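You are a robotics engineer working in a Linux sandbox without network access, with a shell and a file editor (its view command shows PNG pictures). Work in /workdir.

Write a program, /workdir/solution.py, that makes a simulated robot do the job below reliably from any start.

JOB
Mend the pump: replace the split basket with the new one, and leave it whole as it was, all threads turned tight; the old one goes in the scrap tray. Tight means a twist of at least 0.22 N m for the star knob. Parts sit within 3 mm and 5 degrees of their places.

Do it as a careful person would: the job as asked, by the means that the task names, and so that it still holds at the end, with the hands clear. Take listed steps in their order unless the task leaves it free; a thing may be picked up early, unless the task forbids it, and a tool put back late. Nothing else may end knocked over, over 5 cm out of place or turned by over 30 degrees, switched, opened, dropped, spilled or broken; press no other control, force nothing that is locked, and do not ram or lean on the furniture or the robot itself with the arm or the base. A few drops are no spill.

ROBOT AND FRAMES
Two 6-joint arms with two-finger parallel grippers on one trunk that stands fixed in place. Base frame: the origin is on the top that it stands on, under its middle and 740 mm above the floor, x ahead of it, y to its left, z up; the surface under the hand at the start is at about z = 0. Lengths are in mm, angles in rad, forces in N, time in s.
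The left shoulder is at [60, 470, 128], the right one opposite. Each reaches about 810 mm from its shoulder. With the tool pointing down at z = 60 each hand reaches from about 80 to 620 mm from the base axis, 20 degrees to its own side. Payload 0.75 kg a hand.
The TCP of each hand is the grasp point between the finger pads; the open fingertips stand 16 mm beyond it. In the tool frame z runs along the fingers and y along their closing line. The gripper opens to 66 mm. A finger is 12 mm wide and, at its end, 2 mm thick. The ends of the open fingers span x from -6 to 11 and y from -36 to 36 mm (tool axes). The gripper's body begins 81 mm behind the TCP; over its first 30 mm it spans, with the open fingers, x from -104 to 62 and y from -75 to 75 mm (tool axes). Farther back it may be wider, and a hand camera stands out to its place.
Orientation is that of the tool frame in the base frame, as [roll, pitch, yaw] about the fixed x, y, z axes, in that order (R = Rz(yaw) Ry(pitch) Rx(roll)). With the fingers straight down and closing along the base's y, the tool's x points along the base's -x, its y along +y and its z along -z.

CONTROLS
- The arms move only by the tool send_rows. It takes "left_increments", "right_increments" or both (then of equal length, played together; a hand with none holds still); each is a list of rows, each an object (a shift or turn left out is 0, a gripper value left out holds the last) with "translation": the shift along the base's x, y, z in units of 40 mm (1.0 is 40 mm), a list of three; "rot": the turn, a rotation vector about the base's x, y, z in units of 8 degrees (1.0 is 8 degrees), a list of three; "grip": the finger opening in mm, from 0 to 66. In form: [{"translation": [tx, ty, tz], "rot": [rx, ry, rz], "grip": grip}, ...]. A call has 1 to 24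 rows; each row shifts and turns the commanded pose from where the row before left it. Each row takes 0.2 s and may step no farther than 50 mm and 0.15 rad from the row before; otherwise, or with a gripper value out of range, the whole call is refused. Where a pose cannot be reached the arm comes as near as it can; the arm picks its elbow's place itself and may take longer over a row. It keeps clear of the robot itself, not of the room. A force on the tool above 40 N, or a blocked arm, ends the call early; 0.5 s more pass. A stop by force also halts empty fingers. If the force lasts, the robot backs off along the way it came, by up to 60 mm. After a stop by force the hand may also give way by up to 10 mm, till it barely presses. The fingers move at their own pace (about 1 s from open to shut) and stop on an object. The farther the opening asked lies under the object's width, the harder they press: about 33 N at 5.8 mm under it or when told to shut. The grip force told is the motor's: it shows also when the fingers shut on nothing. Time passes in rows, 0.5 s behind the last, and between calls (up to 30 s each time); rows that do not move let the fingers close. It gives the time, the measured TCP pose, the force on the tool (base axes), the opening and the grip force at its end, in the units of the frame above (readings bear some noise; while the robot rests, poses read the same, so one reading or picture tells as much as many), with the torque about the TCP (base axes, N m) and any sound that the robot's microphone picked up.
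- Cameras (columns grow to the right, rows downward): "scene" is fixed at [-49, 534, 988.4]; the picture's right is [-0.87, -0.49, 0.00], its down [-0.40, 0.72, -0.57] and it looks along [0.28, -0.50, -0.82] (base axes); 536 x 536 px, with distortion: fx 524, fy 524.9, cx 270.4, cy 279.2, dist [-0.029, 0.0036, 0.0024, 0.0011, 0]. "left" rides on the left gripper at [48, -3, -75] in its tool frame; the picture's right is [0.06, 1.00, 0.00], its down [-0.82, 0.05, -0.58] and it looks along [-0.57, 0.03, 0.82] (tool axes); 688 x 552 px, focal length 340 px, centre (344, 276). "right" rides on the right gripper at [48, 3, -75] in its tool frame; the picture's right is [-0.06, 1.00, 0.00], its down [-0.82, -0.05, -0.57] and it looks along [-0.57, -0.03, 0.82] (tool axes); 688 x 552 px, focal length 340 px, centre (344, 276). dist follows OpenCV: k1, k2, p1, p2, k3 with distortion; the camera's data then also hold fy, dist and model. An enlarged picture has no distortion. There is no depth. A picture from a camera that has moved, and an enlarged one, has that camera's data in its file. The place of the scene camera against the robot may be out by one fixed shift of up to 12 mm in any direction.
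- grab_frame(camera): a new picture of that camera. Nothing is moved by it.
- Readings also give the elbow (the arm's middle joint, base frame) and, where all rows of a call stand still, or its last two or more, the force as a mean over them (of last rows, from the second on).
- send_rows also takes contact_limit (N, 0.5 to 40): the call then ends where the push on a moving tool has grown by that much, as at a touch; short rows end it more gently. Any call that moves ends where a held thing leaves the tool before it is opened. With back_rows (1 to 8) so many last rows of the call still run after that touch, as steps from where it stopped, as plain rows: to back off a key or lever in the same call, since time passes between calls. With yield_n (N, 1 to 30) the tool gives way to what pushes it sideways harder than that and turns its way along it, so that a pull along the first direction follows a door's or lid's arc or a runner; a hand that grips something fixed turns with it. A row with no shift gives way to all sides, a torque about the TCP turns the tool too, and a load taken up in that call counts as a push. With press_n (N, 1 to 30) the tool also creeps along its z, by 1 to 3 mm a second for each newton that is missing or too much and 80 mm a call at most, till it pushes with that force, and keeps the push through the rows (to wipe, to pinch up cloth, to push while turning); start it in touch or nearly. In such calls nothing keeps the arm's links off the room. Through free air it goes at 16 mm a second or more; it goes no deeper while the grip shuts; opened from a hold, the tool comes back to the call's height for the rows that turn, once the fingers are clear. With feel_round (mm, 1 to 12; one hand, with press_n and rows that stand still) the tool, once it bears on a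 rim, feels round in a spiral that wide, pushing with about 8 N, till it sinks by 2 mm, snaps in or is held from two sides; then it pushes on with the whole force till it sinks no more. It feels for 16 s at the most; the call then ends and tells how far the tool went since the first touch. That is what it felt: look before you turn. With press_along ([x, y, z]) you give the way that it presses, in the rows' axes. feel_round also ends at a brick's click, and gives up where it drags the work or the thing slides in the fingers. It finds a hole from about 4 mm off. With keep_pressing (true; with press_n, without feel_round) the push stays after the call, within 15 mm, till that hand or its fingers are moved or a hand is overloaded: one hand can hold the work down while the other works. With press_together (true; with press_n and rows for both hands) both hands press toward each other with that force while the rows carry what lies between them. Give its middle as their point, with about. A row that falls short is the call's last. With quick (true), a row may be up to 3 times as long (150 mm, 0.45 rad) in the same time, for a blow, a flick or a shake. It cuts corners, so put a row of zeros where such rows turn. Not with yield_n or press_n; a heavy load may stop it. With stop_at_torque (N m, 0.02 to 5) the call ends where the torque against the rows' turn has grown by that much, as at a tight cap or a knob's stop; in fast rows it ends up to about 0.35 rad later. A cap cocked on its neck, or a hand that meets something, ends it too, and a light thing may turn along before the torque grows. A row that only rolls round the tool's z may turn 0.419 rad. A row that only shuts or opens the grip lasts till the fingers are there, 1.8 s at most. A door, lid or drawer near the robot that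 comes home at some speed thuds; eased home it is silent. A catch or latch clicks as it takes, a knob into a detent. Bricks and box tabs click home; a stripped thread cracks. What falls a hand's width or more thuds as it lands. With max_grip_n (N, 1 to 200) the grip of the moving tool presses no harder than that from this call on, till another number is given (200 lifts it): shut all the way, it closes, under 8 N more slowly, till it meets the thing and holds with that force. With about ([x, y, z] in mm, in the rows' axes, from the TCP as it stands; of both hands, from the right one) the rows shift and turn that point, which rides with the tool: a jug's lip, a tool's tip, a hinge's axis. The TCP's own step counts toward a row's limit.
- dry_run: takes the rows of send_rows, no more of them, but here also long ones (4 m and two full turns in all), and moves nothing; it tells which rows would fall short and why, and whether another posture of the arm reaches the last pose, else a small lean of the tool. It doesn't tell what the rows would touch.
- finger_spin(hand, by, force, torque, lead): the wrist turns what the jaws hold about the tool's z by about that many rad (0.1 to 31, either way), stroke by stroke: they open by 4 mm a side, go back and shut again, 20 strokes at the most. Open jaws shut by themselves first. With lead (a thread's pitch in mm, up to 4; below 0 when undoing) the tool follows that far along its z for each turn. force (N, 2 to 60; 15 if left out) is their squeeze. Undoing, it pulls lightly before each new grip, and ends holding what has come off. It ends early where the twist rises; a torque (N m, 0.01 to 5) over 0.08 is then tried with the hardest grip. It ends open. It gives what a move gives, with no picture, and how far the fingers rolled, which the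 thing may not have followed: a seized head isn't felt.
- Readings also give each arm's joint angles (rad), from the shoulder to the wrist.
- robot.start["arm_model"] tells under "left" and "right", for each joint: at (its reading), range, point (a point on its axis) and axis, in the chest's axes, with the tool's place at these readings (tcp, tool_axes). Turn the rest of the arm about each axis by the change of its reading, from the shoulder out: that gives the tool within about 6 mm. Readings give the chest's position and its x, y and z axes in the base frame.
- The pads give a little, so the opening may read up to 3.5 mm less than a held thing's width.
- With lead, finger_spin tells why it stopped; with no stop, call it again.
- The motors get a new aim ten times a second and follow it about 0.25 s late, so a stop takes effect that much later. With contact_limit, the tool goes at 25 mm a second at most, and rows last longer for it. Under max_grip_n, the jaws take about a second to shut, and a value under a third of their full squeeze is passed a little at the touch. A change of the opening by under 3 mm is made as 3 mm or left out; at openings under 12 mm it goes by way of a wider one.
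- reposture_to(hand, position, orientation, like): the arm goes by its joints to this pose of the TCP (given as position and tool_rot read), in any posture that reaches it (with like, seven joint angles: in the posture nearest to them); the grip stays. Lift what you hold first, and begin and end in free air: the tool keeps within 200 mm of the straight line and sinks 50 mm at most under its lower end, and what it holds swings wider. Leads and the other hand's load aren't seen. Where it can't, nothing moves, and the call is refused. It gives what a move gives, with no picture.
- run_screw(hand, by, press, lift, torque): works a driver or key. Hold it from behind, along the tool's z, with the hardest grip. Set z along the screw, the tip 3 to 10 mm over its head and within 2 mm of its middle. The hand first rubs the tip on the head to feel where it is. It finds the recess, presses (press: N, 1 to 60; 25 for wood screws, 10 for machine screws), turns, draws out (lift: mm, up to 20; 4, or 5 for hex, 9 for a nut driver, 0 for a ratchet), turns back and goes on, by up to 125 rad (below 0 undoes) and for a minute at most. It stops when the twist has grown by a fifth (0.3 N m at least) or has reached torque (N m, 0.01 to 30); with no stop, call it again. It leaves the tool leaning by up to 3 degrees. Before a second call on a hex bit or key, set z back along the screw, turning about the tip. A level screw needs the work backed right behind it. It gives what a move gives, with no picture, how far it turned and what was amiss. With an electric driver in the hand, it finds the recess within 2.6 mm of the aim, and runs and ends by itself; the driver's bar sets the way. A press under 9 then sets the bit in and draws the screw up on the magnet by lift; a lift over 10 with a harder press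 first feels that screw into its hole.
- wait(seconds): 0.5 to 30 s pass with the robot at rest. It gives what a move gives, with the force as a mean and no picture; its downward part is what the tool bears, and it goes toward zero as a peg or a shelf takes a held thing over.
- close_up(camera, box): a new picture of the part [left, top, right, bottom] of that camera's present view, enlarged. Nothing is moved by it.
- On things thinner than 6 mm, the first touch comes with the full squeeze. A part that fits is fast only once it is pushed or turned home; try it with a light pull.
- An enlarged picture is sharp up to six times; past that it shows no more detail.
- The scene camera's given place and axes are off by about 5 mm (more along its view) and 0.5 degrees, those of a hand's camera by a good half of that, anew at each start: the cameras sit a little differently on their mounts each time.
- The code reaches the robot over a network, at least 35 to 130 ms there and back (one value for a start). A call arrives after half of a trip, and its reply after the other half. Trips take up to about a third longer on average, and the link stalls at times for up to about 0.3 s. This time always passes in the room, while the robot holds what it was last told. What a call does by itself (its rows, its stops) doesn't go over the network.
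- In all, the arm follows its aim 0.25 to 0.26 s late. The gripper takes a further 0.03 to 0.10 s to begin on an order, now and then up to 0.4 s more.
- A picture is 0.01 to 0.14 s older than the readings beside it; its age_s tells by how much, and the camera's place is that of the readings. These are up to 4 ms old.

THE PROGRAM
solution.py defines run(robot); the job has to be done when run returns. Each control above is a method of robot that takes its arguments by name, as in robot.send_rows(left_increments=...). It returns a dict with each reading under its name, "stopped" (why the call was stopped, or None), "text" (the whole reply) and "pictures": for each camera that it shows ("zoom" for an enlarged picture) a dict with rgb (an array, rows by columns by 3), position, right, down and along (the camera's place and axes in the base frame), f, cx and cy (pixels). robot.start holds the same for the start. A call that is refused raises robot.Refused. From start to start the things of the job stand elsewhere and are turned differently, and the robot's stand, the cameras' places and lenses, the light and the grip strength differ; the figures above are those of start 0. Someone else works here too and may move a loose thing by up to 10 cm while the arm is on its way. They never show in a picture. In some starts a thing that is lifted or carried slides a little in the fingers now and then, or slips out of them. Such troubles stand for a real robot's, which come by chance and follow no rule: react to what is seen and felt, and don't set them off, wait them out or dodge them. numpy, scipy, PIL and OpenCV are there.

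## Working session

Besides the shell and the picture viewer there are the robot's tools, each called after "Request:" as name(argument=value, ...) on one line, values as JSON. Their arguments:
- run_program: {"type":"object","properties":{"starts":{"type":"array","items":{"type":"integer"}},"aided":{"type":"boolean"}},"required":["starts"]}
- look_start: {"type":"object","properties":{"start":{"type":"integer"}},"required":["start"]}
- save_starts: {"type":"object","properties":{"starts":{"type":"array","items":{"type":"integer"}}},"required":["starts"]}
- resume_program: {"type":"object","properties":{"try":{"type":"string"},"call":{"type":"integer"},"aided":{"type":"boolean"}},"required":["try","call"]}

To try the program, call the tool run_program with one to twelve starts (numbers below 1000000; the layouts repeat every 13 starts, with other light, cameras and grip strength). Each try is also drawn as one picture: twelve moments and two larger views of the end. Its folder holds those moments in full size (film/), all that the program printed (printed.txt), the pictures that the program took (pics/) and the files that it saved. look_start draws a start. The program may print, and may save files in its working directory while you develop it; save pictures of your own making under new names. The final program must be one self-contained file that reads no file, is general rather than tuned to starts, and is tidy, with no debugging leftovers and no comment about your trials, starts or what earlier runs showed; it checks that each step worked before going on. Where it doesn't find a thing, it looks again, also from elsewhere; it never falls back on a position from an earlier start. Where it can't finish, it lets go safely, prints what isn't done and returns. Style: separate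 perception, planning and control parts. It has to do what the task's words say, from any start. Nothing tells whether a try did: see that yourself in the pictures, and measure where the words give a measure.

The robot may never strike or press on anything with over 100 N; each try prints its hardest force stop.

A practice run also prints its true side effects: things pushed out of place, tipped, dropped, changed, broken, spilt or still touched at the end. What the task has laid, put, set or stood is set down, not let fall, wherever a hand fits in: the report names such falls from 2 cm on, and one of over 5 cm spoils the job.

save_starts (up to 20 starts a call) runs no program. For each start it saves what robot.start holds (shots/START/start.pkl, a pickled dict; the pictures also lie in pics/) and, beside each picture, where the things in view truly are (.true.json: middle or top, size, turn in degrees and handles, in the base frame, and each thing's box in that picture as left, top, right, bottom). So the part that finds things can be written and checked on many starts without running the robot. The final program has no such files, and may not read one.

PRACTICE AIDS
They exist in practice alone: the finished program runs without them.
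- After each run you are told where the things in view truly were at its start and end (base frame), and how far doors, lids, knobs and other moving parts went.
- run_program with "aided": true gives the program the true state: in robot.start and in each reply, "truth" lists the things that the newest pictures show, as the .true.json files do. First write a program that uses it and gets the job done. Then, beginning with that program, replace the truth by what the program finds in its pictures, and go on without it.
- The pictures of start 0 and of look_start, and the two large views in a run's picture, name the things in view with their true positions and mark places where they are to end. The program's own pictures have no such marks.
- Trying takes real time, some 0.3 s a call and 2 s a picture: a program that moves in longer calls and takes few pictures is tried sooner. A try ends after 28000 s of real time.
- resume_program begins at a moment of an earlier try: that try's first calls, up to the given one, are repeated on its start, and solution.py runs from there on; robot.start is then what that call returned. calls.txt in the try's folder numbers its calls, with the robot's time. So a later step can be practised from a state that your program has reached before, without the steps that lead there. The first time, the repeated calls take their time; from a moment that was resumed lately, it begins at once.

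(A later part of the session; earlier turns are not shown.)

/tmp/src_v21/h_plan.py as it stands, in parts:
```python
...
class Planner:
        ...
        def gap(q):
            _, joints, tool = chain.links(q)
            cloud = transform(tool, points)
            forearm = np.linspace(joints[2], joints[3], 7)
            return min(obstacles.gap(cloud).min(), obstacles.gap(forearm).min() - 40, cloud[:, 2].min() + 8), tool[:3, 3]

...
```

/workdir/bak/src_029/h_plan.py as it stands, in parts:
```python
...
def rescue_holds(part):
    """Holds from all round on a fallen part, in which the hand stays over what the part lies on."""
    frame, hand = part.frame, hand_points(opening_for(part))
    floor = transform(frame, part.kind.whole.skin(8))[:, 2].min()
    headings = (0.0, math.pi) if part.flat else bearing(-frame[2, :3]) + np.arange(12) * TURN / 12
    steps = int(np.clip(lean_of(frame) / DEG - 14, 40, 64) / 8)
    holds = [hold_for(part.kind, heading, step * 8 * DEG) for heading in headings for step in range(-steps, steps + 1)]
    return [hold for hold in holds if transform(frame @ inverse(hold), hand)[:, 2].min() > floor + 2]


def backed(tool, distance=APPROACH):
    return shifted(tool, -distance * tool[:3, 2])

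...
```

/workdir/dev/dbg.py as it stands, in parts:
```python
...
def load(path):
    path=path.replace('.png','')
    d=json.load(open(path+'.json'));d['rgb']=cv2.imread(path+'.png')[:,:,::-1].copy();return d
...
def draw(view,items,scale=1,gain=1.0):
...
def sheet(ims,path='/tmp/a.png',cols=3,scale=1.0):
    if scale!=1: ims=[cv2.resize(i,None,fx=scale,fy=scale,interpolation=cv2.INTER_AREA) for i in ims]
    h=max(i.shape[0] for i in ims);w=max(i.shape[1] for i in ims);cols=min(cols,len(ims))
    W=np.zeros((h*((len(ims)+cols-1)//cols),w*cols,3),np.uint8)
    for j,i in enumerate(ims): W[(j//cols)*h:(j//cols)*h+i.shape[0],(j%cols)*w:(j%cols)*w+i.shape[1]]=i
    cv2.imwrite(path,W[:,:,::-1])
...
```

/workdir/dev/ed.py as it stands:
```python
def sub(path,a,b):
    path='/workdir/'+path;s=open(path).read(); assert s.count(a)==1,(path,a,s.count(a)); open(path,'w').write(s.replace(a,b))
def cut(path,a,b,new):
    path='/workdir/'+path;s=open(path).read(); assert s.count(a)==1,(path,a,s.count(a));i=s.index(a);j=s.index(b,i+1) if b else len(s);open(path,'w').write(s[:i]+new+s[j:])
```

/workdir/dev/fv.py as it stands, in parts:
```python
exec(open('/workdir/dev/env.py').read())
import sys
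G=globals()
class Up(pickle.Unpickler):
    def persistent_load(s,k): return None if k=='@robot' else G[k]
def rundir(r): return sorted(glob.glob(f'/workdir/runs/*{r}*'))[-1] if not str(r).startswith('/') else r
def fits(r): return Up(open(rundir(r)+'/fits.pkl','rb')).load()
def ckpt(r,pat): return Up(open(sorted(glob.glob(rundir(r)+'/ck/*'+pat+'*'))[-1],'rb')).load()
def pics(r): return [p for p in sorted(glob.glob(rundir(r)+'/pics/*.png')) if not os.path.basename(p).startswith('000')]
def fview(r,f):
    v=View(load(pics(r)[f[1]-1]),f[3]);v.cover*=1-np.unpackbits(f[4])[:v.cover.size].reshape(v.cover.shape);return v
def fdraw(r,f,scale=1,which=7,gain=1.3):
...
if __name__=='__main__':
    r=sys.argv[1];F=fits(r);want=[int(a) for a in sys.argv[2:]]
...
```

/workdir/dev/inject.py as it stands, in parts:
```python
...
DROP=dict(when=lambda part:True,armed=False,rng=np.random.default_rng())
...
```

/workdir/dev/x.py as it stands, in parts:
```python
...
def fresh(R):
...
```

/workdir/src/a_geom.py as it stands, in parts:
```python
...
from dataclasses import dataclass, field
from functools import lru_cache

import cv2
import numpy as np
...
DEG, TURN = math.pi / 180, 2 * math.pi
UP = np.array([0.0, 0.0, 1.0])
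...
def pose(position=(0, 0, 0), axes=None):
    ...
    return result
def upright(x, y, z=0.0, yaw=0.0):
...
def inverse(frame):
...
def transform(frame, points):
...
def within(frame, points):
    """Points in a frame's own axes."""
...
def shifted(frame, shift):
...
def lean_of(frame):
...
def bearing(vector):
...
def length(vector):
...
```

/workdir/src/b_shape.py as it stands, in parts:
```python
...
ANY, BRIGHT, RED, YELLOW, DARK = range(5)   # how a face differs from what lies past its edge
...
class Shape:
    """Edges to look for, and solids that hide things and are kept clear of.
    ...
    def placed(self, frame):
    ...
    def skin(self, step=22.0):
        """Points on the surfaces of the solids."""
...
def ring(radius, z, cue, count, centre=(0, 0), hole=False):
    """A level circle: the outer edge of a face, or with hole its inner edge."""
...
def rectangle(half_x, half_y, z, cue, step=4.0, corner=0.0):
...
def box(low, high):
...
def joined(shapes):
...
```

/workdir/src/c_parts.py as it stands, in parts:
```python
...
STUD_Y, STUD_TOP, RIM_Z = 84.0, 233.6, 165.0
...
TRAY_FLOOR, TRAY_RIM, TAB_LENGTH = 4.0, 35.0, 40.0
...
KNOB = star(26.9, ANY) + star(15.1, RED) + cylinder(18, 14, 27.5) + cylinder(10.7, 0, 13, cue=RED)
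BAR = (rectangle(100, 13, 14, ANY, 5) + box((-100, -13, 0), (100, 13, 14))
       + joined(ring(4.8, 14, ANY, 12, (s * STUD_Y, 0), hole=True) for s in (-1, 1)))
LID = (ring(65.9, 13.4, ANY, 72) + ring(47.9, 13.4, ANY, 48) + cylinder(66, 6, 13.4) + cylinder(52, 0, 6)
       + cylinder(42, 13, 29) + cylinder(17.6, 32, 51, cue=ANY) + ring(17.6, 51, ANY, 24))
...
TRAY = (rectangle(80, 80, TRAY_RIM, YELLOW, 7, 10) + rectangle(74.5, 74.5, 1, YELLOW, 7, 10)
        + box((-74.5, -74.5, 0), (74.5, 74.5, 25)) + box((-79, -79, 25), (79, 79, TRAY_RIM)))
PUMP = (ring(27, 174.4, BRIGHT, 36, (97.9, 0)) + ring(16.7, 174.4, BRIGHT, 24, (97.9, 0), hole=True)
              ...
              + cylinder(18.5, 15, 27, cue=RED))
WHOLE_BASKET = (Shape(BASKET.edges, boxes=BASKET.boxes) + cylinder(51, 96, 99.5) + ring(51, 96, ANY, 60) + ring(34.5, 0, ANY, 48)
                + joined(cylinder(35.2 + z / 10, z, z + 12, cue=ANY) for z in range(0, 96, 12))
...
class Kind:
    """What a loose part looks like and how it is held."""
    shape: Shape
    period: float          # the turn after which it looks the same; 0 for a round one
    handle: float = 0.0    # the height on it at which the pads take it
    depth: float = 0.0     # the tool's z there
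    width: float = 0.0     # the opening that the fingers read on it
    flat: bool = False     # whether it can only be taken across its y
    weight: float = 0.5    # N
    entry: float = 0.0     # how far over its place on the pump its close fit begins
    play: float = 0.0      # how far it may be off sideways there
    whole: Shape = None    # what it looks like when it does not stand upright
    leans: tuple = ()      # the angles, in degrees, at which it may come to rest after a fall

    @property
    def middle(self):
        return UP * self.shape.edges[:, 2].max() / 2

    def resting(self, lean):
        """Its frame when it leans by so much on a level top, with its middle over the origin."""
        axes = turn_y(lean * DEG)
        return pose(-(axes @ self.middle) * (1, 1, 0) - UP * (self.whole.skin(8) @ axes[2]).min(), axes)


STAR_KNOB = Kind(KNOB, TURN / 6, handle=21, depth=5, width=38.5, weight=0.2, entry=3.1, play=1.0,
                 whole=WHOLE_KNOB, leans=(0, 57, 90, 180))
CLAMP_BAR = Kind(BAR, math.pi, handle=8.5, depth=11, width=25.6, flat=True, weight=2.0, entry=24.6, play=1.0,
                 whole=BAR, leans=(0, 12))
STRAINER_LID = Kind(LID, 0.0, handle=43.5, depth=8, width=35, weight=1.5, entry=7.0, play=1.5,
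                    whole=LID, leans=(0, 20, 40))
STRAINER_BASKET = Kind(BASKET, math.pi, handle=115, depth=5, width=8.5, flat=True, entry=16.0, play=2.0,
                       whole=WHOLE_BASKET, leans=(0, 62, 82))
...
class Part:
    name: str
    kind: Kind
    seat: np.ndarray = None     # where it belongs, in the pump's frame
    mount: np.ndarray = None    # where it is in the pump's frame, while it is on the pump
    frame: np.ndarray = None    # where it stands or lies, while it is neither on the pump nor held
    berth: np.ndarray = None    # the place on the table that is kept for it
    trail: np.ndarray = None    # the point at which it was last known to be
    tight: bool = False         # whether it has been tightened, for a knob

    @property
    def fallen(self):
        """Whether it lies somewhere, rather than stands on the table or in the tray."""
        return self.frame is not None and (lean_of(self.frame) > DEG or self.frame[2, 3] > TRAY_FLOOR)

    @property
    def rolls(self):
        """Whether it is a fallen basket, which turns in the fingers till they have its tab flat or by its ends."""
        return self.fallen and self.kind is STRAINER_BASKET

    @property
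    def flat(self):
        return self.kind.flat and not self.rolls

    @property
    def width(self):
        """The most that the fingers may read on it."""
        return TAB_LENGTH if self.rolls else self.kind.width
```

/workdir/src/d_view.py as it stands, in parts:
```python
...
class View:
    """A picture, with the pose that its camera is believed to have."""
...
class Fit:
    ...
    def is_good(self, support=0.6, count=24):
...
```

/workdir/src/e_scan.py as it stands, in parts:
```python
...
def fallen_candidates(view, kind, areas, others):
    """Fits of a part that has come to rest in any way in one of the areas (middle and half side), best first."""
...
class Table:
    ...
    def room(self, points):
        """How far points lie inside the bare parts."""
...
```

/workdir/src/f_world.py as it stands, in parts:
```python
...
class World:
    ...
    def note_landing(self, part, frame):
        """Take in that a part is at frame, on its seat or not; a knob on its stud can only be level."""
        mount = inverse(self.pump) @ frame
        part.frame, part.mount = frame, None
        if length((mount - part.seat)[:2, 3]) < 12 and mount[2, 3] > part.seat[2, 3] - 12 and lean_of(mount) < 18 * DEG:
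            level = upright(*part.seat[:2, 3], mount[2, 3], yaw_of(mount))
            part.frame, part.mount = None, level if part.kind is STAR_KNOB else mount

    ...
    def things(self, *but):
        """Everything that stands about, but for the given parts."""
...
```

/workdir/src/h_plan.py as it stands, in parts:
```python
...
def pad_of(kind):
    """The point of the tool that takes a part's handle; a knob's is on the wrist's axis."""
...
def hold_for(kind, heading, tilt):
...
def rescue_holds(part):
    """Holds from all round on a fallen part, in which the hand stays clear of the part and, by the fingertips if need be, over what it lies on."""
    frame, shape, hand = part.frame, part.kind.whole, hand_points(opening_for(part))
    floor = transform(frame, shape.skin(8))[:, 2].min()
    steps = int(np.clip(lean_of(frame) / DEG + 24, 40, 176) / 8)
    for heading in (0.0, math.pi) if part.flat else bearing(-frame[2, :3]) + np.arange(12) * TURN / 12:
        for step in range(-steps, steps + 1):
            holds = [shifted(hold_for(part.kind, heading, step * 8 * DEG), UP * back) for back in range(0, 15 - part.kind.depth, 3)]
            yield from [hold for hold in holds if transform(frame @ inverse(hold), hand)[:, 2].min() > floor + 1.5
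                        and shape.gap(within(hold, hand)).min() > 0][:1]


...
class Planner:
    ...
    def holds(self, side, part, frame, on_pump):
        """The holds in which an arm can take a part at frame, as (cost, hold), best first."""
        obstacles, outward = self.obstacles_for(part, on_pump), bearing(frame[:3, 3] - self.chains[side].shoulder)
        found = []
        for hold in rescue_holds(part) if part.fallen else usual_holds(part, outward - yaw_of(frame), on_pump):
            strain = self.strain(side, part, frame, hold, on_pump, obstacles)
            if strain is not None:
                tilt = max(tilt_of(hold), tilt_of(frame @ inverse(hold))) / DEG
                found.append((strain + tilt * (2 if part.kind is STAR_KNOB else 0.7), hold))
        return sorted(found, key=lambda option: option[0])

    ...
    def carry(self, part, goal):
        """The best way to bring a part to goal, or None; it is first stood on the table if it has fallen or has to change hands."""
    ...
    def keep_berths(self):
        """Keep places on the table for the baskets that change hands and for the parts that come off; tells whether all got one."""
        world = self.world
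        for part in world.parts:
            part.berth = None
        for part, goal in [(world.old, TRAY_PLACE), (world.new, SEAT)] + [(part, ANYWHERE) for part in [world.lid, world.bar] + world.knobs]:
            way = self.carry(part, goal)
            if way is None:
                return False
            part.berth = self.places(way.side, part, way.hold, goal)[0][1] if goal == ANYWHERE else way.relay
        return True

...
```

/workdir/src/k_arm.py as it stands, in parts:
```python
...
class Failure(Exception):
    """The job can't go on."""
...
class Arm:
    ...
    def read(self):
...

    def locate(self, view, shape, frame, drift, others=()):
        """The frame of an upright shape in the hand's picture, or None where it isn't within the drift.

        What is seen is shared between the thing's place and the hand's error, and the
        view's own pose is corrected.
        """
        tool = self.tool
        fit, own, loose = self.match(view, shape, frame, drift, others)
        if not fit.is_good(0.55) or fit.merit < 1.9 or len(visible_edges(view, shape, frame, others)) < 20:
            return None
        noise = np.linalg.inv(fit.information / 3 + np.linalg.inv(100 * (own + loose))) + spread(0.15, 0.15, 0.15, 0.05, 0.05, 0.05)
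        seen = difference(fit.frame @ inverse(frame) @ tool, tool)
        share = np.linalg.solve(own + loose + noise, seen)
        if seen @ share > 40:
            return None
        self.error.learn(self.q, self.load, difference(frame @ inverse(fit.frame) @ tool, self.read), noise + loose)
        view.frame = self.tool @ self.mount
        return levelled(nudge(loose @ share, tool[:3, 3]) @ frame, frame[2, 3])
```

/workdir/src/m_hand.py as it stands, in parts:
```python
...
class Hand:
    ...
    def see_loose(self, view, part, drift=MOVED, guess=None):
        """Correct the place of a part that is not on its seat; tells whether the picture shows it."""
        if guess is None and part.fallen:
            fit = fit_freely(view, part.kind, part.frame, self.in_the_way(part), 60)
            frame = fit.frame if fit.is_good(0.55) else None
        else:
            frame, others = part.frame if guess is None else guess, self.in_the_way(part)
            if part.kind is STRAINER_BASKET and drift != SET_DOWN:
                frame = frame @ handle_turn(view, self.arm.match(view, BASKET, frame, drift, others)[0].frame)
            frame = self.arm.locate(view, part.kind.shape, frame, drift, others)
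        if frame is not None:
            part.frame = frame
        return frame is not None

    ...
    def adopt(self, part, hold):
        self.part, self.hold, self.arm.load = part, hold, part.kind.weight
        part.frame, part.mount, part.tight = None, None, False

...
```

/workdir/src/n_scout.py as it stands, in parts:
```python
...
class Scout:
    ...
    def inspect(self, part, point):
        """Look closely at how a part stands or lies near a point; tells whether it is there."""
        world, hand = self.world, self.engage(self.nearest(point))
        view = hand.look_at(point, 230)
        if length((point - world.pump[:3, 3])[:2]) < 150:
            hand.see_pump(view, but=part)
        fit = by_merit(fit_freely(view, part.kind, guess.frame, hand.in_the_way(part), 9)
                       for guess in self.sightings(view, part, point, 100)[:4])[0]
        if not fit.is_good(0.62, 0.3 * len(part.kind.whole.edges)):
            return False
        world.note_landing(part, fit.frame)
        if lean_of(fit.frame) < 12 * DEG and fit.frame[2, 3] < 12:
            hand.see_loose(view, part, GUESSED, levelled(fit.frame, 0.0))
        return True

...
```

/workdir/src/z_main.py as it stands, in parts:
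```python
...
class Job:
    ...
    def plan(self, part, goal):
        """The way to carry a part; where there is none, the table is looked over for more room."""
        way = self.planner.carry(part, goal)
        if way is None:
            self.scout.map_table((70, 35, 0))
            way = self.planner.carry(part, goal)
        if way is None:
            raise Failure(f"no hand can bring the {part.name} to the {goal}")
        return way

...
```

```bash
cd /workdir && cat dev/dbg.py | head -50; cat src/b_shape.py
```

```text
import json,pickle,glob,os,cv2,numpy as np
np.set_printoptions(precision=2,suppress=True,linewidth=200)
def load(path):
    path=path.replace('.png','')
    d=json.load(open(path+'.json'));d['rgb']=cv2.imread(path+'.png')[:,:,::-1].copy();return d
COL=[(255,255,0),(0,255,0),(0,255,255),(255,0,255),(0,128,255)]
def draw(view,items,scale=1,gain=1.0):
    im=cv2.resize(np.clip(view.rgb*gain,0,255).astype(np.uint8),None,fx=scale,fy=scale,interpolation=cv2.INTER_CUBIC)
    for it in items:
        shape,frame=it[:2];others=it[2] if len(it)>2 else ()
        e=visible_edges(view,shape,frame,others)
        if not len(e):continue
        px,n=edge_pixels(view,e,frame)
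        for p,c in zip(px,e[:,9]):
            q=(p+.5)*scale-.5
            cv2.circle(im,(int(round(q[0]*16)),int(round(q[1]*16))),12,COL[int(c)],-1,cv2.LINE_AA,4)
    return im
def sheet(ims,path='/tmp/a.png',cols=3,scale=1.0):
    if scale!=1: ims=[cv2.resize(i,None,fx=scale,fy=scale,interpolation=cv2.INTER_AREA) for i in ims]
    h=max(i.shape[0] for i in ims);w=max(i.shape[1] for i in ims);cols=min(cols,len(ims))
    W=np.zeros((h*((len(ims)+cols-1)//cols),w*cols,3),np.uint8)
    for j,i in enumerate(ims): W[(j//cols)*h:(j//cols)*h+i.shape[0],(j%cols)*w:(j%cols)*w+i.shape[1]]=i
    cv2.imwrite(path,W[:,:,::-1])
def truth(s,name=None):
    T=json.load(open(f'/workdir/shots/{s}/pics/000_scene.true.json'));T=T if isinstance(T,list) else T['things']
    if name is None: return T
    k=[t for t in T if t['name']==name][0];return upright(*k.get('centre',k.get('top'))[:2],0,k['yaw']*DEG)
with suppress(OSError): os.remove('/tmp/a.png')


# =============================================================================
# Perception: shapes made of edges and solids
# =============================================================================

ANY, BRIGHT, RED, YELLOW, DARK = range(5)   # how a face differs from what lies past its edge

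Cylinder = namedtuple("Cylinder", "radius bottom top bore cue frame")
Box = namedtuple("Box", "low high frame")


@dataclass
class Shape:
    """Edges to look for, and solids that hide things and are kept clear of.

    An edge point is a row: position (3), tangent (3), direction off its face (3), cue.
    """
    edges: np.ndarray = field(default_factory=lambda: np.zeros((0, 10)))
    cylinders: list = field(default_factory=list)
    boxes: list = field(default_factory=list)

    def __add__(self, other):
        return Shape(np.vstack([self.edges, other.edges]), self.cylinders + other.cylinders, self.boxes + other.boxes)

    def placed(self, frame):
        edges = self.edges.copy()
        edges[:, :9] = (edges[:, :9].reshape(-1, 3) @ frame[:3, :3].T).reshape(-1, 9)
        edges[:, :3] += frame[:3, 3]
        return Shape(edges, *([s._replace(frame=frame @ s.frame) for s in solids] for solids in (self.cylinders, self.boxes)))

    def edges_from(self, eye):
        """All edge points, with the outlines of the cylinders that have a cue, as seen from eye."""
        rows = [self.edges]
        for c in self.cylinders:
            offset = within(c.frame, eye)[:2]
            for side in (-1, 1) if c.cue is not None and length(offset) > 2 * c.radius else ():
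                out = turn_z(bearing(offset) + side * math.acos(c.radius / length(offset)))[:, 0]
                rows.append(line(c.radius * out + UP * c.bottom, c.radius * out + UP * c.top, out, c.cue, 2.5).placed(c.frame).edges)
        return np.vstack(rows)

    def hides(self, eye, points, slack=0.8):
        """Which points lie behind the solids, seen from eye (all in the shape's frame)."""
        hidden = np.zeros(len(points), bool)

        def slab(start, ray, low, high):
            ray = np.where(np.abs(ray) < 1e-9, 1e-9, ray)
            a, b = (low + slack - start) / ray, (high - slack - start) / ray
            return np.minimum(a, b), np.maximum(a, b)

        for c in self.cylinders:
            start, ray = within(c.frame, points), (eye - points) @ c.frame[:3, :3]
            a = (ray[:, :2] ** 2).sum(1) + 1e-9
            b = (start[:, :2] * ray[:, :2]).sum(1)

            def inside(radius):
                root = np.sqrt(np.maximum(b * b - a * ((start[:, :2] ** 2).sum(1) - radius ** 2), 0))
                return (-b - root) / a, (-b + root) / a

            (low, high), (near, far) = slab(start[:, 2], ray[:, 2], c.bottom, c.top), inside(c.radius - slack)
            enter, leave = np.maximum(np.maximum(low, near), 0), np.minimum(np.minimum(high, far), 1)
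            blocked = enter < leave
            if c.bore:
                near, far = inside(c.bore + slack)
                blocked &= (enter < near) | (far < leave)
            hidden |= blocked
        for low, high, frame in self.boxes:
            enter, leave = slab(within(frame, points), (eye - points) @ frame[:3, :3], low, high)
            hidden |= np.maximum(enter.max(1), 0) < np.minimum(leave.min(1), 1)
        return hidden

    def gap(self, points):
        """Distances from points to the nearest solid, below 0 inside one."""
        def distance(beyond):
            return np.linalg.norm(np.maximum(beyond, 0), axis=-1) + np.minimum(beyond.max(-1), 0)

        gaps = np.full(points.shape[:-1], 1e4)
        for c in self.cylinders:
            local = within(c.frame, points)
            gaps = np.minimum(gaps, distance(np.stack([np.hypot(local[..., 0], local[..., 1]) - c.radius,
                                                       np.maximum(c.bottom - local[..., 2], local[..., 2] - c.top)], -1)))
        for low, high, frame in self.boxes:
            local = within(frame, points)
            gaps = np.minimum(gaps, distance(np.maximum(low - local, local - high)))
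        return gaps

    def skin(self, step=22.0):
        """Points on the surfaces of the solids."""
        def marks(low, high):
            return np.linspace(low, high, math.ceil((high - low) / step) + 1)

        points = []
        for c in self.cylinders:
            levels = [(c.radius, z) for z in marks(c.bottom, c.top)] + [(r, c.bottom) for r in marks(0, c.radius)[:-1]]
            points += list(transform(c.frame, [(r * math.cos(a), r * math.sin(a), z) for r, z in levels for a in
                                               np.linspace(0, TURN, max(1, math.ceil(TURN * r / step)), endpoint=False)]))
        for low, high, frame in self.boxes:
            grid = np.stack(np.meshgrid(*map(marks, low, high)), -1).reshape(-1, 3)
            points += list(transform(frame, grid[((grid == low) | (grid == high)).any(1)]))
        return np.array(points)


def curve(points, tangents, outs, cue):
    rows = np.zeros((len(points), 10))
    rows[:, :3], rows[:, 3:6], rows[:, 6:9], rows[:, 9] = points, tangents, outs, cue
    return Shape(rows)


def line(start, end, out, cue, step=4.0):
    start, end = np.array(start, float), np.array(end, float)
    count = max(2, round(length(end - start) / step))
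    share = (np.arange(count)[:, None] + 0.5) / count
    return curve(start + share * (end - start), (end - start) / length(end - start), out, cue)


def ring(radius, z, cue, count, centre=(0, 0), hole=False):
    """A level circle: the outer edge of a face, or with hole its inner edge."""
    angle = (np.arange(count) + 0.5) * TURN / count
    out = np.c_[np.cos(angle), np.sin(angle), np.zeros(count)]
    return curve(radius * out + (*centre, z), np.cross(UP, out), -out if hole else out, cue)


def rectangle(half_x, half_y, z, cue, step=4.0, corner=0.0):
    shape = Shape()
    for s in (-1, 1):
        shape += line((s * half_x, corner - half_y, z), (s * half_x, half_y - corner, z), (s, 0, 0), cue, step)
        shape += line((corner - half_x, s * half_y, z), (half_x - corner, s * half_y, z), (0, s, 0), cue, step)
    return shape


def cylinder(radius, bottom, top, centre=(0, 0), cue=None, bore=0.0):
    return Shape(cylinders=[Cylinder(radius, bottom, top, bore, cue, pose((*centre, 0)))])


def box(low, high):
    return Shape(boxes=[Box(np.array(low, float), np.array(high, float), np.eye(4))])


def joined(shapes):
    return sum(shapes, Shape())
```

```bash
cd /workdir && awk '$1>=270 && $1<=292' runs/030_start103/notes.txt | grep -v "match\|-> \|fit " | cut -c1-200; echo; grep -n "WATCH\|TRACK\|EMPTY\|=====" runs/027_start63/notes.txt | sed -n '1,22p' | cut -c1-160; grep -h "slid\|slip" runs/0[23]*/notes.txt | cut -c1-150 | head
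```

```text
 270    new basket believed [400.5   1.3  63.   -0.4   0. ] true [([397.0, 0.0, 64.0], 0.0, 0)]
 270    plan left tilt 28 cost 30 None
 270    # take left
 270     # reach left
 272       swept left 1 p [383.6   1.2 156.5] [-0.4 -0.2  5.  -0.5 -0.1  0.2] F [-1.6, 5.5, -1.7] tw 0.03 w 25.0 0.0
 273      new basket believed [400.6   1.4  63.   -0.4   0. ] true [([397.0, 0.0, 64.0], 0.0, 0)]
 274      settled p [383.6   1.2 153.4] [-0.4 -0.3  1.9 -0.1  0.   0. ] F [1.2, -1.7, 0.8] tw 0.04 w 25.0 0.1
 276      settled p [399.8   1.3 121.2] [-0.6 -0.1  0.6 -0.2  0.3 -0.1] F [0.5, -0.1, 0.2] tw 0.00 w 25.0 0.2
 277     clasp p [399.8   1.3 121.2]  F [-0.1, 0.0, 1.2] tw 0.00 w 8.0 28.2
 278          REPLY send_rows ['stopped in row 11 (left hand): the held thing left the tool; the commanded pose is now the measured one']
 278       !! Mishap send stopped in row 11 (left hand): the held thing left the tool; the commanded pose is now the measured one
 278   # EMPTY HAND
 284   # TRACK new basket
 284    # SEARCH new basket
 285     swept left 1 p [336.3  88.4 297.3] [-0.1 -0.8  0.3 -0.  -0.   0.2] F [3.5, -3.4, 2.3] tw 0.03 w 66.0 0.1
 286     sightings [400.2   1.2   0. ] 250 pic 75 0.87/245 [400.6   0.8  63.2  -0.9   0.4] | 0.78/243 [400.5   0.8  63.3 103.7   0.3] | 0.61/93 [ 280.5   30.4   93.4 -165.1   85.3]
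 287      swept left 1 p [379.4  30.1 207.5] [ 0.5 -0.6  1.3  0.  -0.3  0.1] F [0.1, 0.4, -0.9] tw -0.00 w 66.0 0.1
 288      sightings [400.6   0.8  63.2] 100 pic 76 0.83/235 [400.4   1.2  63.8  -1.    0.4] | 0.76/232 [400.3   1.2  64.  100.7   0.5] | 0.35/255 [434.3  -2.3  67.8 161.3  64.2]
 288     INSPECT True standing
 288     new basket believed [400.6   0.8  63.   -0.9   0. ] true [([397.0, -1.0, 64.0], -1.0, 0)]
 288   new basket believed [400.6   0.8  63.   -0.9   0. ] true [([397.0, -1.0, 64.0], -1.0, 0)]
 289    plan left tilt 28 cost 30 None
 289    # find pump
 290     swept left 1 p [161.5 166.9 374.5] [-0.4  0.2  0.7 -0.3 -0.1  0.1] F [-1.6, 1.3, -2.7] tw 0.02 w 66.0 0.0
 291    pump [172.9 133.9   0.  -83.1   0. ] true [([416.0, 499.0, 26.0], -7.0, 0)] [([178.0, 60.0, 117.0], -83.0, 0)]
 291    # find new basket
 292     swept left 1 p [346.9  73.7 302.5] [-0.9  0.2  1.2  0.1  0.   0. ] F [-2.6, 3.2, -3.9] tw -0.00 w 66.0 0.1

1:   1    WATCH star knob [361. 161. 237.] -> [243.  42. 237.] 135.0 0
36:  36  ===== star knob table t 67.1 real 88
71:  62        WATCH star knob [243.  42. 237.] -> [243.  42. 244.] 118.0 0
83:  74        WATCH star knob [243.  42. 244.] -> [243.  43. 273.] -100.0 0
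92:  90      WATCH star knob [361. 161. 237.] -> [398. 263.  15.] -95.0 0
96:  91  ===== star knob table t 195.5 real 236
131: 117        WATCH star knob [361. 161. 237.] -> [361. 161. 244.] 115.0 0
150: 137        WATCH star knob [361. 161. 244.] -> [362. 161. 272.] -153.0 0
159: 153      WATCH star knob [398. 263.  15.] -> [419. 482.  15.] -44.0 0
163: 154  ===== clamp bar table t 327.9 real 357
189: 183      WATCH clamp bar [302. 102. 216.] -> [338. 542.   7.] 14.0 0
193: 184  ===== strainer lid table t 381.8 real 405
219: 212      WATCH strainer lid [302. 102. 184.] -> [338. 383.  26.] -156.0 0
223: 213  ===== split basket tray t 430.1 real 447
291: 254      WATCH split basket [302. 102. 117.] -> [200. -17.  64.] -1.0 0
363: 296      WATCH split basket [200. -17.  64.] -> [  -3. -186.   68.] -107.0 0
388: 309  ===== new basket seat t 605.7 real 585
420: 321   # EMPTY HAND
425: 326     WATCH new basket [-44. 135.  64.] -> [-149.  123.   46.] -70.0 82
428: 327   # TRACK new basket
528: 387  # EMPTY HAND
```

```bash
cd /workdir && python3 - <<'E'
exec(open('dev/ed.py').read())
sub('src/c_parts.py','''BAR = (rectangle(100, 13, 14, ANY, 5) + box((-100, -13, 0), (100, 13, 14))
       + joined(ring(4.8, 14, ANY, 12, (s * STUD_Y, 0), hole=True) for s in (-1, 1)))
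''','''BAR = (rectangle(100, 13, 14, ANY, 5) + box((-100, -13, 0), (100, 13, 14))
       + joined(ring(4.8, 14, ANY, 12, (s * STUD_Y, 0), hole=True) for s in (-1, 1)))
''')
sub('src/c_parts.py','''WHOLE_BASKET = (''','''WHOLE_BAR = Shape(BAR.edges[np.abs(BAR.edges[:, 0]) > 75], boxes=BAR.boxes) + rectangle(100, 13, 14, ANY, 8)
WHOLE_BASKET = (''')
sub('src/c_parts.py','whole=BAR,','whole=WHOLE_BAR,')
E
cat > /tmp/t.py <<'E'
exec(open('/workdir/dev/fv.py').read().split("if __name__")[0])
P='/workdir/runs/031_start110/pics/';ims=[]
for p,c,h in(('265_right',(300,100,0),250),('268_left',(480,230,0),130),('269_scene',(200,0,0),520),('272_left',(300,100,0),250)):
    v=View(load(P+p))
    for whole in (BAR,WHOLE_BAR):
        k=Kind(BAR,math.pi,whole=whole,leans=(0,12))
        f=fallen_candidates(v,k,[(np.array(c,float),h)],[])
        print(p,len(whole.edges),[('%.2f/%d'%(g.support,g.count),g.frame[:3,3].round()) for g in f[:4]])
    ims.append(draw(v,[(whole,g.frame) for g in f[:3]]))
sheet(ims,cols=2)
E
python3 /tmp/t.py
```

```text
265_right 114 [('0.67/114', array([341., 266.,  -0.])), ('0.65/114', array([337., 226.,  24.])), ('0.61/114', array([338., 236.,  23.])), ('0.56/114', array([498., 174.,  18.]))]
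265_right 110 [('0.64/110', array([341., 266.,  -0.])), ('0.62/110', array([498., 175.,  21.])), ('0.61/110', array([337., 224.,  26.])), ('0.57/110', array([511., 185.,  -0.]))]
268_left 114 [('0.66/114', array([488., 177.,  19.])), ('0.63/114', array([495., 195.,  11.])), ('0.62/114', array([526., 163.,  -3.])), ('0.62/114', array([512., 162.,  16.]))]
268_left 110 [('0.62/110', array([489., 177.,  17.])), ('0.57/110', array([502., 174.,  28.])), ('0.56/110', array([526., 161.,  -3.])), ('0.44/110', array([528., 141.,  -1.]))]
269_scene 114 [('1.00/114', array([297., 138.,   1.])), ('0.89/114', array([283., 139.,  21.])), ('0.89/114', array([282., 136.,  24.])), ('0.88/114', array([281., 157.,  21.]))]
269_scene 110 [('1.00/110', array([297., 138.,   1.])), ('0.86/110', array([284., 139.,  21.])), ('0.86/110', array([281., 157.,  21.])), ('0.84/110', array([282., 136.,  25.]))]
272_left 114 [('1.00/114', array([300., 119.,   3.])), ('0.89/114', array([305., 109.,  -3.])), ('0.89/114', array([293., 131.,  14.])), ('0.87/114', array([290., 136.,  19.]))]
272_left 110 [('1.00/110', array([300., 119.,   3.])), ('0.87/110', array([293., 130.,  14.])), ('0.85/110', array([296., 113.,  15.])), ('0.83/110', array([290., 136.,  19.]))]
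```

View /tmp/a.png

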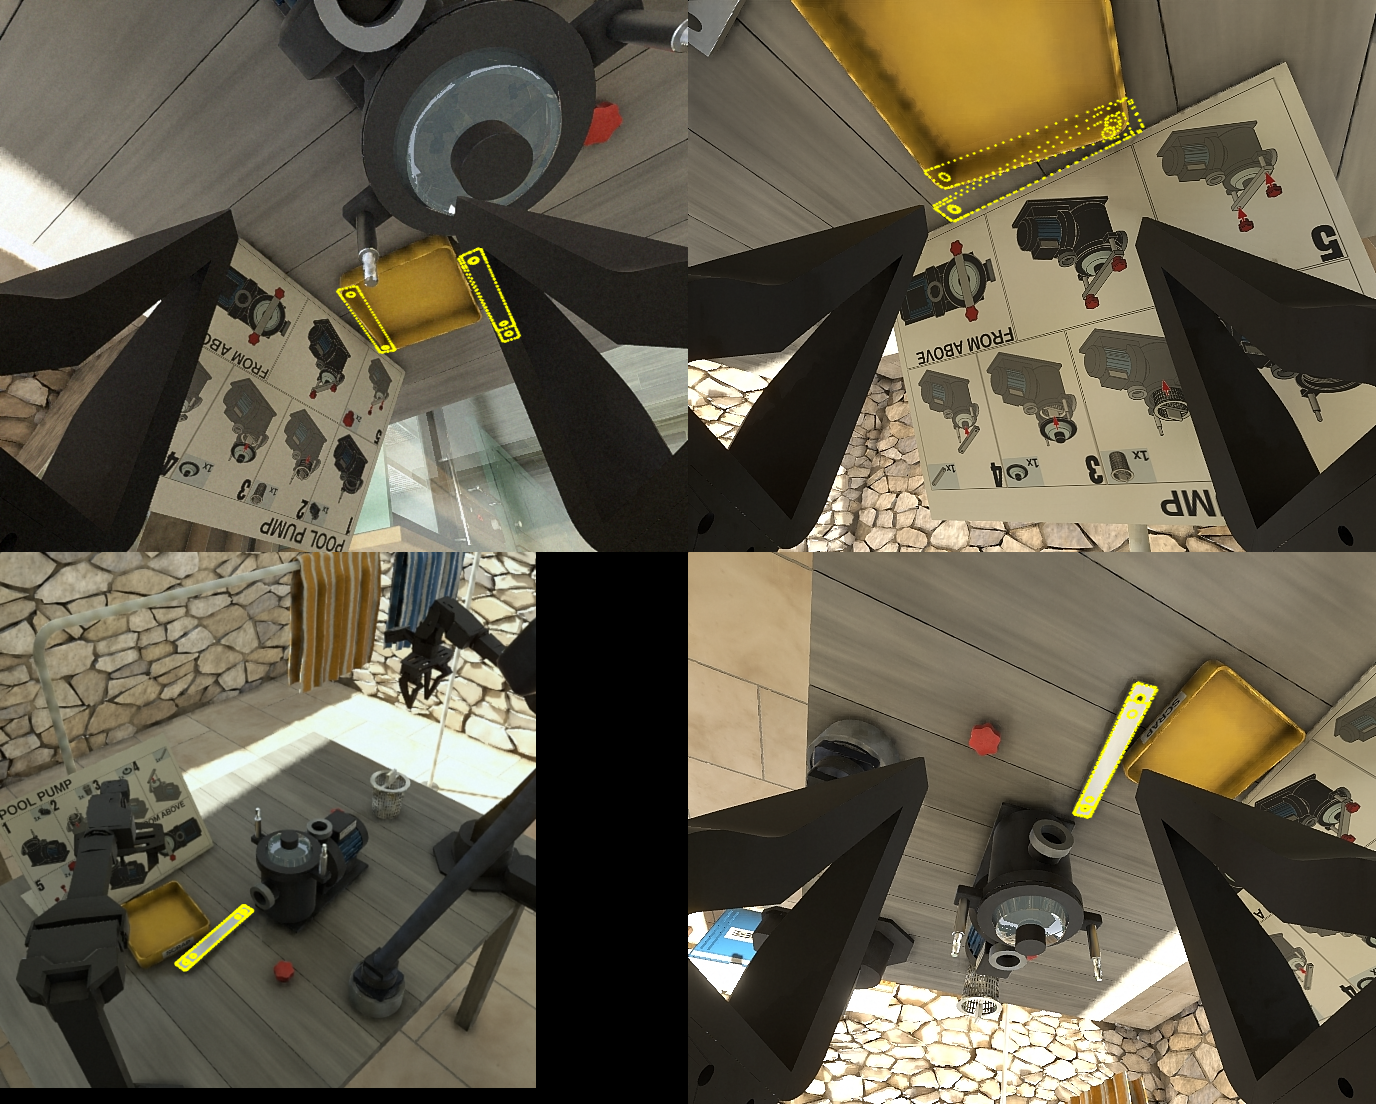

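```bash
cd /workdir && python3 - <<'E'
exec(open('dev/ed.py').read())
sub('src/c_parts.py','''WHOLE_BAR = Shape(BAR.edges[np.abs(BAR.edges[:, 0]) > 75], boxes=BAR.boxes) + rectangle(100, 13, 14, ANY, 8)
''','')
sub('src/c_parts.py','whole=WHOLE_BAR,','whole=BAR,')
E
cat > /tmp/t.py <<'E'
exec(open('/workdir/dev/fv.py').read().split("if __name__")[0])
names={id(G[k]):k for k in('KNOB','BAR','LID','BASKET','TRAY','WHOLE_KNOB','WHOLE_BASKET')};S={}
for r in sorted(glob.glob('/workdir/runs/030_start*')):
    for f in fits(r):
        if id(f[5]) in names: S.setdefault((names[id(f[5])],f[2]),[]).append(f[8])
for k,v in sorted(S.items()): print(k,len(v),np.percentile(v,[0,3,10,25,50,90]))
E
python3 /tmp/t.py; grep -h "INSPECT True" -B1 runs/02[89]*/notes.txt | grep "fit free" | awk '{print $4}' | tr '\n' ' '
```

```text
('BAR', 'match') 36 [0.93 0.97 0.99 1.   1.   1.  ]
('BAR', 'part') 84 [0.87 0.89 0.94 0.97 0.98 1.  ]
('BASKET', 'match') 114 [0.2  0.34 0.39 0.86 0.93 0.99]
('BASKET', 'part') 92 [0.62 0.7  0.74 0.77 0.82 0.9 ]
('KNOB', 'match') 72 [0.68 0.75 0.79 0.85 0.91 0.94]
('KNOB', 'part') 370 [0.71 0.79 0.85 0.88 0.92 0.97]
('LID', 'free') 4 [0.53 0.55 0.61 0.72 0.86 0.94]
('LID', 'match') 39 [0.84 0.84 0.87 0.89 0.91 0.95]
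('LID', 'part') 90 [0.53 0.84 0.87 0.89 0.92 0.96]
('TRAY', 'match') 38 [0.83 0.9  0.92 0.94 0.96 0.99]
('WHOLE_BASKET', 'free') 8 [0.41 0.41 0.42 0.49 0.76 0.83]
0.49/149 0.44/218 0.45/225 0.40/284 0.59/214 0.78/46 0.44/231 0.63/106 0.61/109 
```

```bash
cd /workdir && python3 - <<'E'
exec(open('dev/ed.py').read())
sub('src/c_parts.py','''        + box((-74.5, -74.5, 0), (74.5, 74.5, 25)) + box((-79, -79, 25), (79, 79, TRAY_RIM)))''',
'''        + box((-74.5, -74.5, 0), (74.5, 74.5, TRAY_FLOOR))
        + joined((box((70, -74.5, 0), (74.5, 74.5, 25)) + box((72, -79, 25), (79, 79, TRAY_RIM))).placed(upright(0, 0, 0, side * TURN / 4))
                 for side in range(4)))''')
sub('src/c_parts.py','''    whole: Shape = None ''','''    support: float = 0.55  # the least share of its edges that a true fit finds
    whole: Shape = None ''')
sub('src/c_parts.py','whole=BAR,','support=0.75, whole=BAR,')
sub('src/c_parts.py','whole=LID,','support=0.65, whole=LID,')
sub('src/c_parts.py','''    tight: bool = False         # whether it has been tightened, for a knob
''','''    tight: bool = False         # whether it has been tightened, for a knob
    cramped: bool = False       # whether it stands too near other things
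''')
sub('src/c_parts.py','''        """Whether it lies somewhere, rather than stands on the table or in the tray."""
        return self.frame is not None and (lean_of(self.frame) > DEG or self.frame[2, 3] > TRAY_FLOOR)''',
'''        """Whether it lies somewhere, rather than stands free on the table or in the tray."""
        return self.frame is not None and (self.cramped or lean_of(self.frame) > DEG or self.frame[2, 3] > TRAY_FLOOR)''')
sub('src/c_parts.py','''        return self.fallen and self.kind is STRAINER_BASKET''','''        return self.fallen and self.kind is STRAINER_BASKET and lean_of(self.frame) > 30 * DEG''')
sub('src/f_world.py','''        part.frame, part.mount = frame, None
''','''        part.frame, part.mount = frame, None
        part.cramped = self.things(part).gap(transform(frame, part.kind.shape.skin())).min() < 12
''')
sub('src/m_hand.py','part.frame, part.mount, part.tight = None, None, False','part.frame, part.mount, part.tight, part.cramped = None, None, False, False')
sub('src/m_hand.py','frame = fit.frame if fit.is_good(0.55) else None','frame = fit.frame if fit.is_good(part.kind.support) else None')
sub('src/m_hand.py','frame = self.arm.locate(view, part.kind.shape, frame, drift, others)','frame = self.arm.locate(view, part.kind.shape, frame, drift, others, part.kind.support)')
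sub('src/k_arm.py','def locate(self, view, shape, frame, drift, others=()):','def locate(self, view, shape, frame, drift, others=(), support=0.55):')
sub('src/k_arm.py','if not fit.is_good(0.55) or fit.merit','if not fit.is_good(support) or fit.merit')
sub('src/n_scout.py','fit.is_good(0.62, 0.3','fit.is_good(part.kind.support + 0.07, 0.3')
sub('src/n_scout.py','if lean_of(fit.frame) < 12 * DEG and fit.frame[2, 3] < 12:','if lean_of(fit.frame) < 12 * DEG and fit.frame[2, 3] < 12 and not part.cramped:')
sub('src/h_plan.py','''    for heading in (0.0, math.pi) if part.flat else bearing(-frame[2, :3]) + np.arange(12) * TURN / 12:
        for step in range(-steps, steps + 1):
            holds = [shifted(hold_for(part.kind, heading, step * 8 * DEG), UP * back) for back in range(0, 15 - part.kind.depth, 3)]
            yield from [hold for hold in holds if transform(frame @ inverse(hold), hand)[:, 2].min() > floor + 1.5
                        and shape.gap(within(hold, hand)).min() > 0][:1]
''','''    headings = (0.0, math.pi) if part.flat else bearing(-frame[2, :3]) + np.arange(12) * TURN / 12
    offsets = (0, -32, 32, -64, 64) if part.kind is CLAMP_BAR else (0,)
    for heading, step, offset in product(headings, range(-steps, steps + 1), offsets):
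        deepest = hold_for(part.kind, heading, step * 8 * DEG) @ pose((offset, 0, 0))
        holds = [shifted(deepest, UP * back) for back in range(0, 15 - part.kind.depth, 3)]
        yield from [hold for hold in holds if transform(frame @ inverse(hold), hand)[:, 2].min() > floor + 1.5
                    and shape.gap(within(hold, hand)).min() > 0][:1]
''')
sub('src/h_plan.py','''                found.append((strain + tilt * (2 if part.kind is STAR_KNOB else 0.7), hold))''',
'''                offset = length(transform(hold, UP * part.kind.handle) - pad_of(part.kind))
                found.append((strain + tilt * (2 if part.kind is STAR_KNOB else 0.7) + 0.4 * offset, hold))''')
sub('src/a_geom.py','from functools import lru_cache\n','from functools import lru_cache\nfrom itertools import product\n')
sub('src/z_main.py','''        if way is None:
            raise Failure(f"no hand''','''        if way is None and not part.fallen:
            part.cramped = True
            way = self.planner.carry(part, goal)
        if way is None:
            raise Failure(f"no hand''')
sub('src/z_main.py','where there is none, the table is looked over for more room.','where there is none, the table is looked over for more room, and then any hold will do.')
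E
cat > dev/drops.py <<'E'
DROP['when']=lambda part:DROP['rng'].random()<(0.3 if part.kind is STAR_KNOB else 0.5)
def main(R): whole(fresh(R))
E
./mk.sh dev/inject.py dev/drops.py; python3 -c "
exec(open('/workdir/dev/env.py').read())
print(len(TRAY.skin()))"; cat dev/sc.py | head -30
```

```text
464
import sys,glob,time
src=sys.argv[1]
for _f in sorted(glob.glob(f'/workdir/{src}/*.py'))+['/workdir/dev/dbg.py']: exec(compile(open(_f).read(),_f,'exec'))
for s in sorted(map(int,os.listdir('shots'))):
    st=pickle.load(open(f'shots/{s}/start.pkl','rb'));v=View(st['pictures']['scene']);W=World();out=[]
    for side in('left','right'):
        ch=Chain(st,side);tool=pose(st[side+'_position'],Rotation.from_euler('xyz',st[side+'_tool_rot']).as_matrix())
        _,j,tool=ch.links(ch.angles(tool));v.block(j[1:3],45);v.block(j[2:4],45);v.block(transform(tool,hand_points(66)))
    T=truth(s);names=[t['name'] for t in T]
    for name,shape,per in(('strainer lid',W.pump_shape(),TURN),('new basket',BASKET,math.pi),('scrap tray',TRAY,TURN/4)):
        t0=time.time();F=candidates(v,shape,per,np.array([200.,0,0]),520)
        if name not in names: out.append(f'{name[:5]} n/a');continue
        tr=truth(s,name);e=[length((f.frame-tr)[:2,3]) for f in F]
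        k=[i for i,x in enumerate(e) if x<45]
        out.append('%s %s %.0fs'%(name[:5],('#%d %.2f/%d e%.0f'%(k[0],F[k[0]].support,F[k[0]].count,e[k[0]]) if k else 'MISS'),time.time()-t0))
    print(s,' | '.join(out),flush=True)
```

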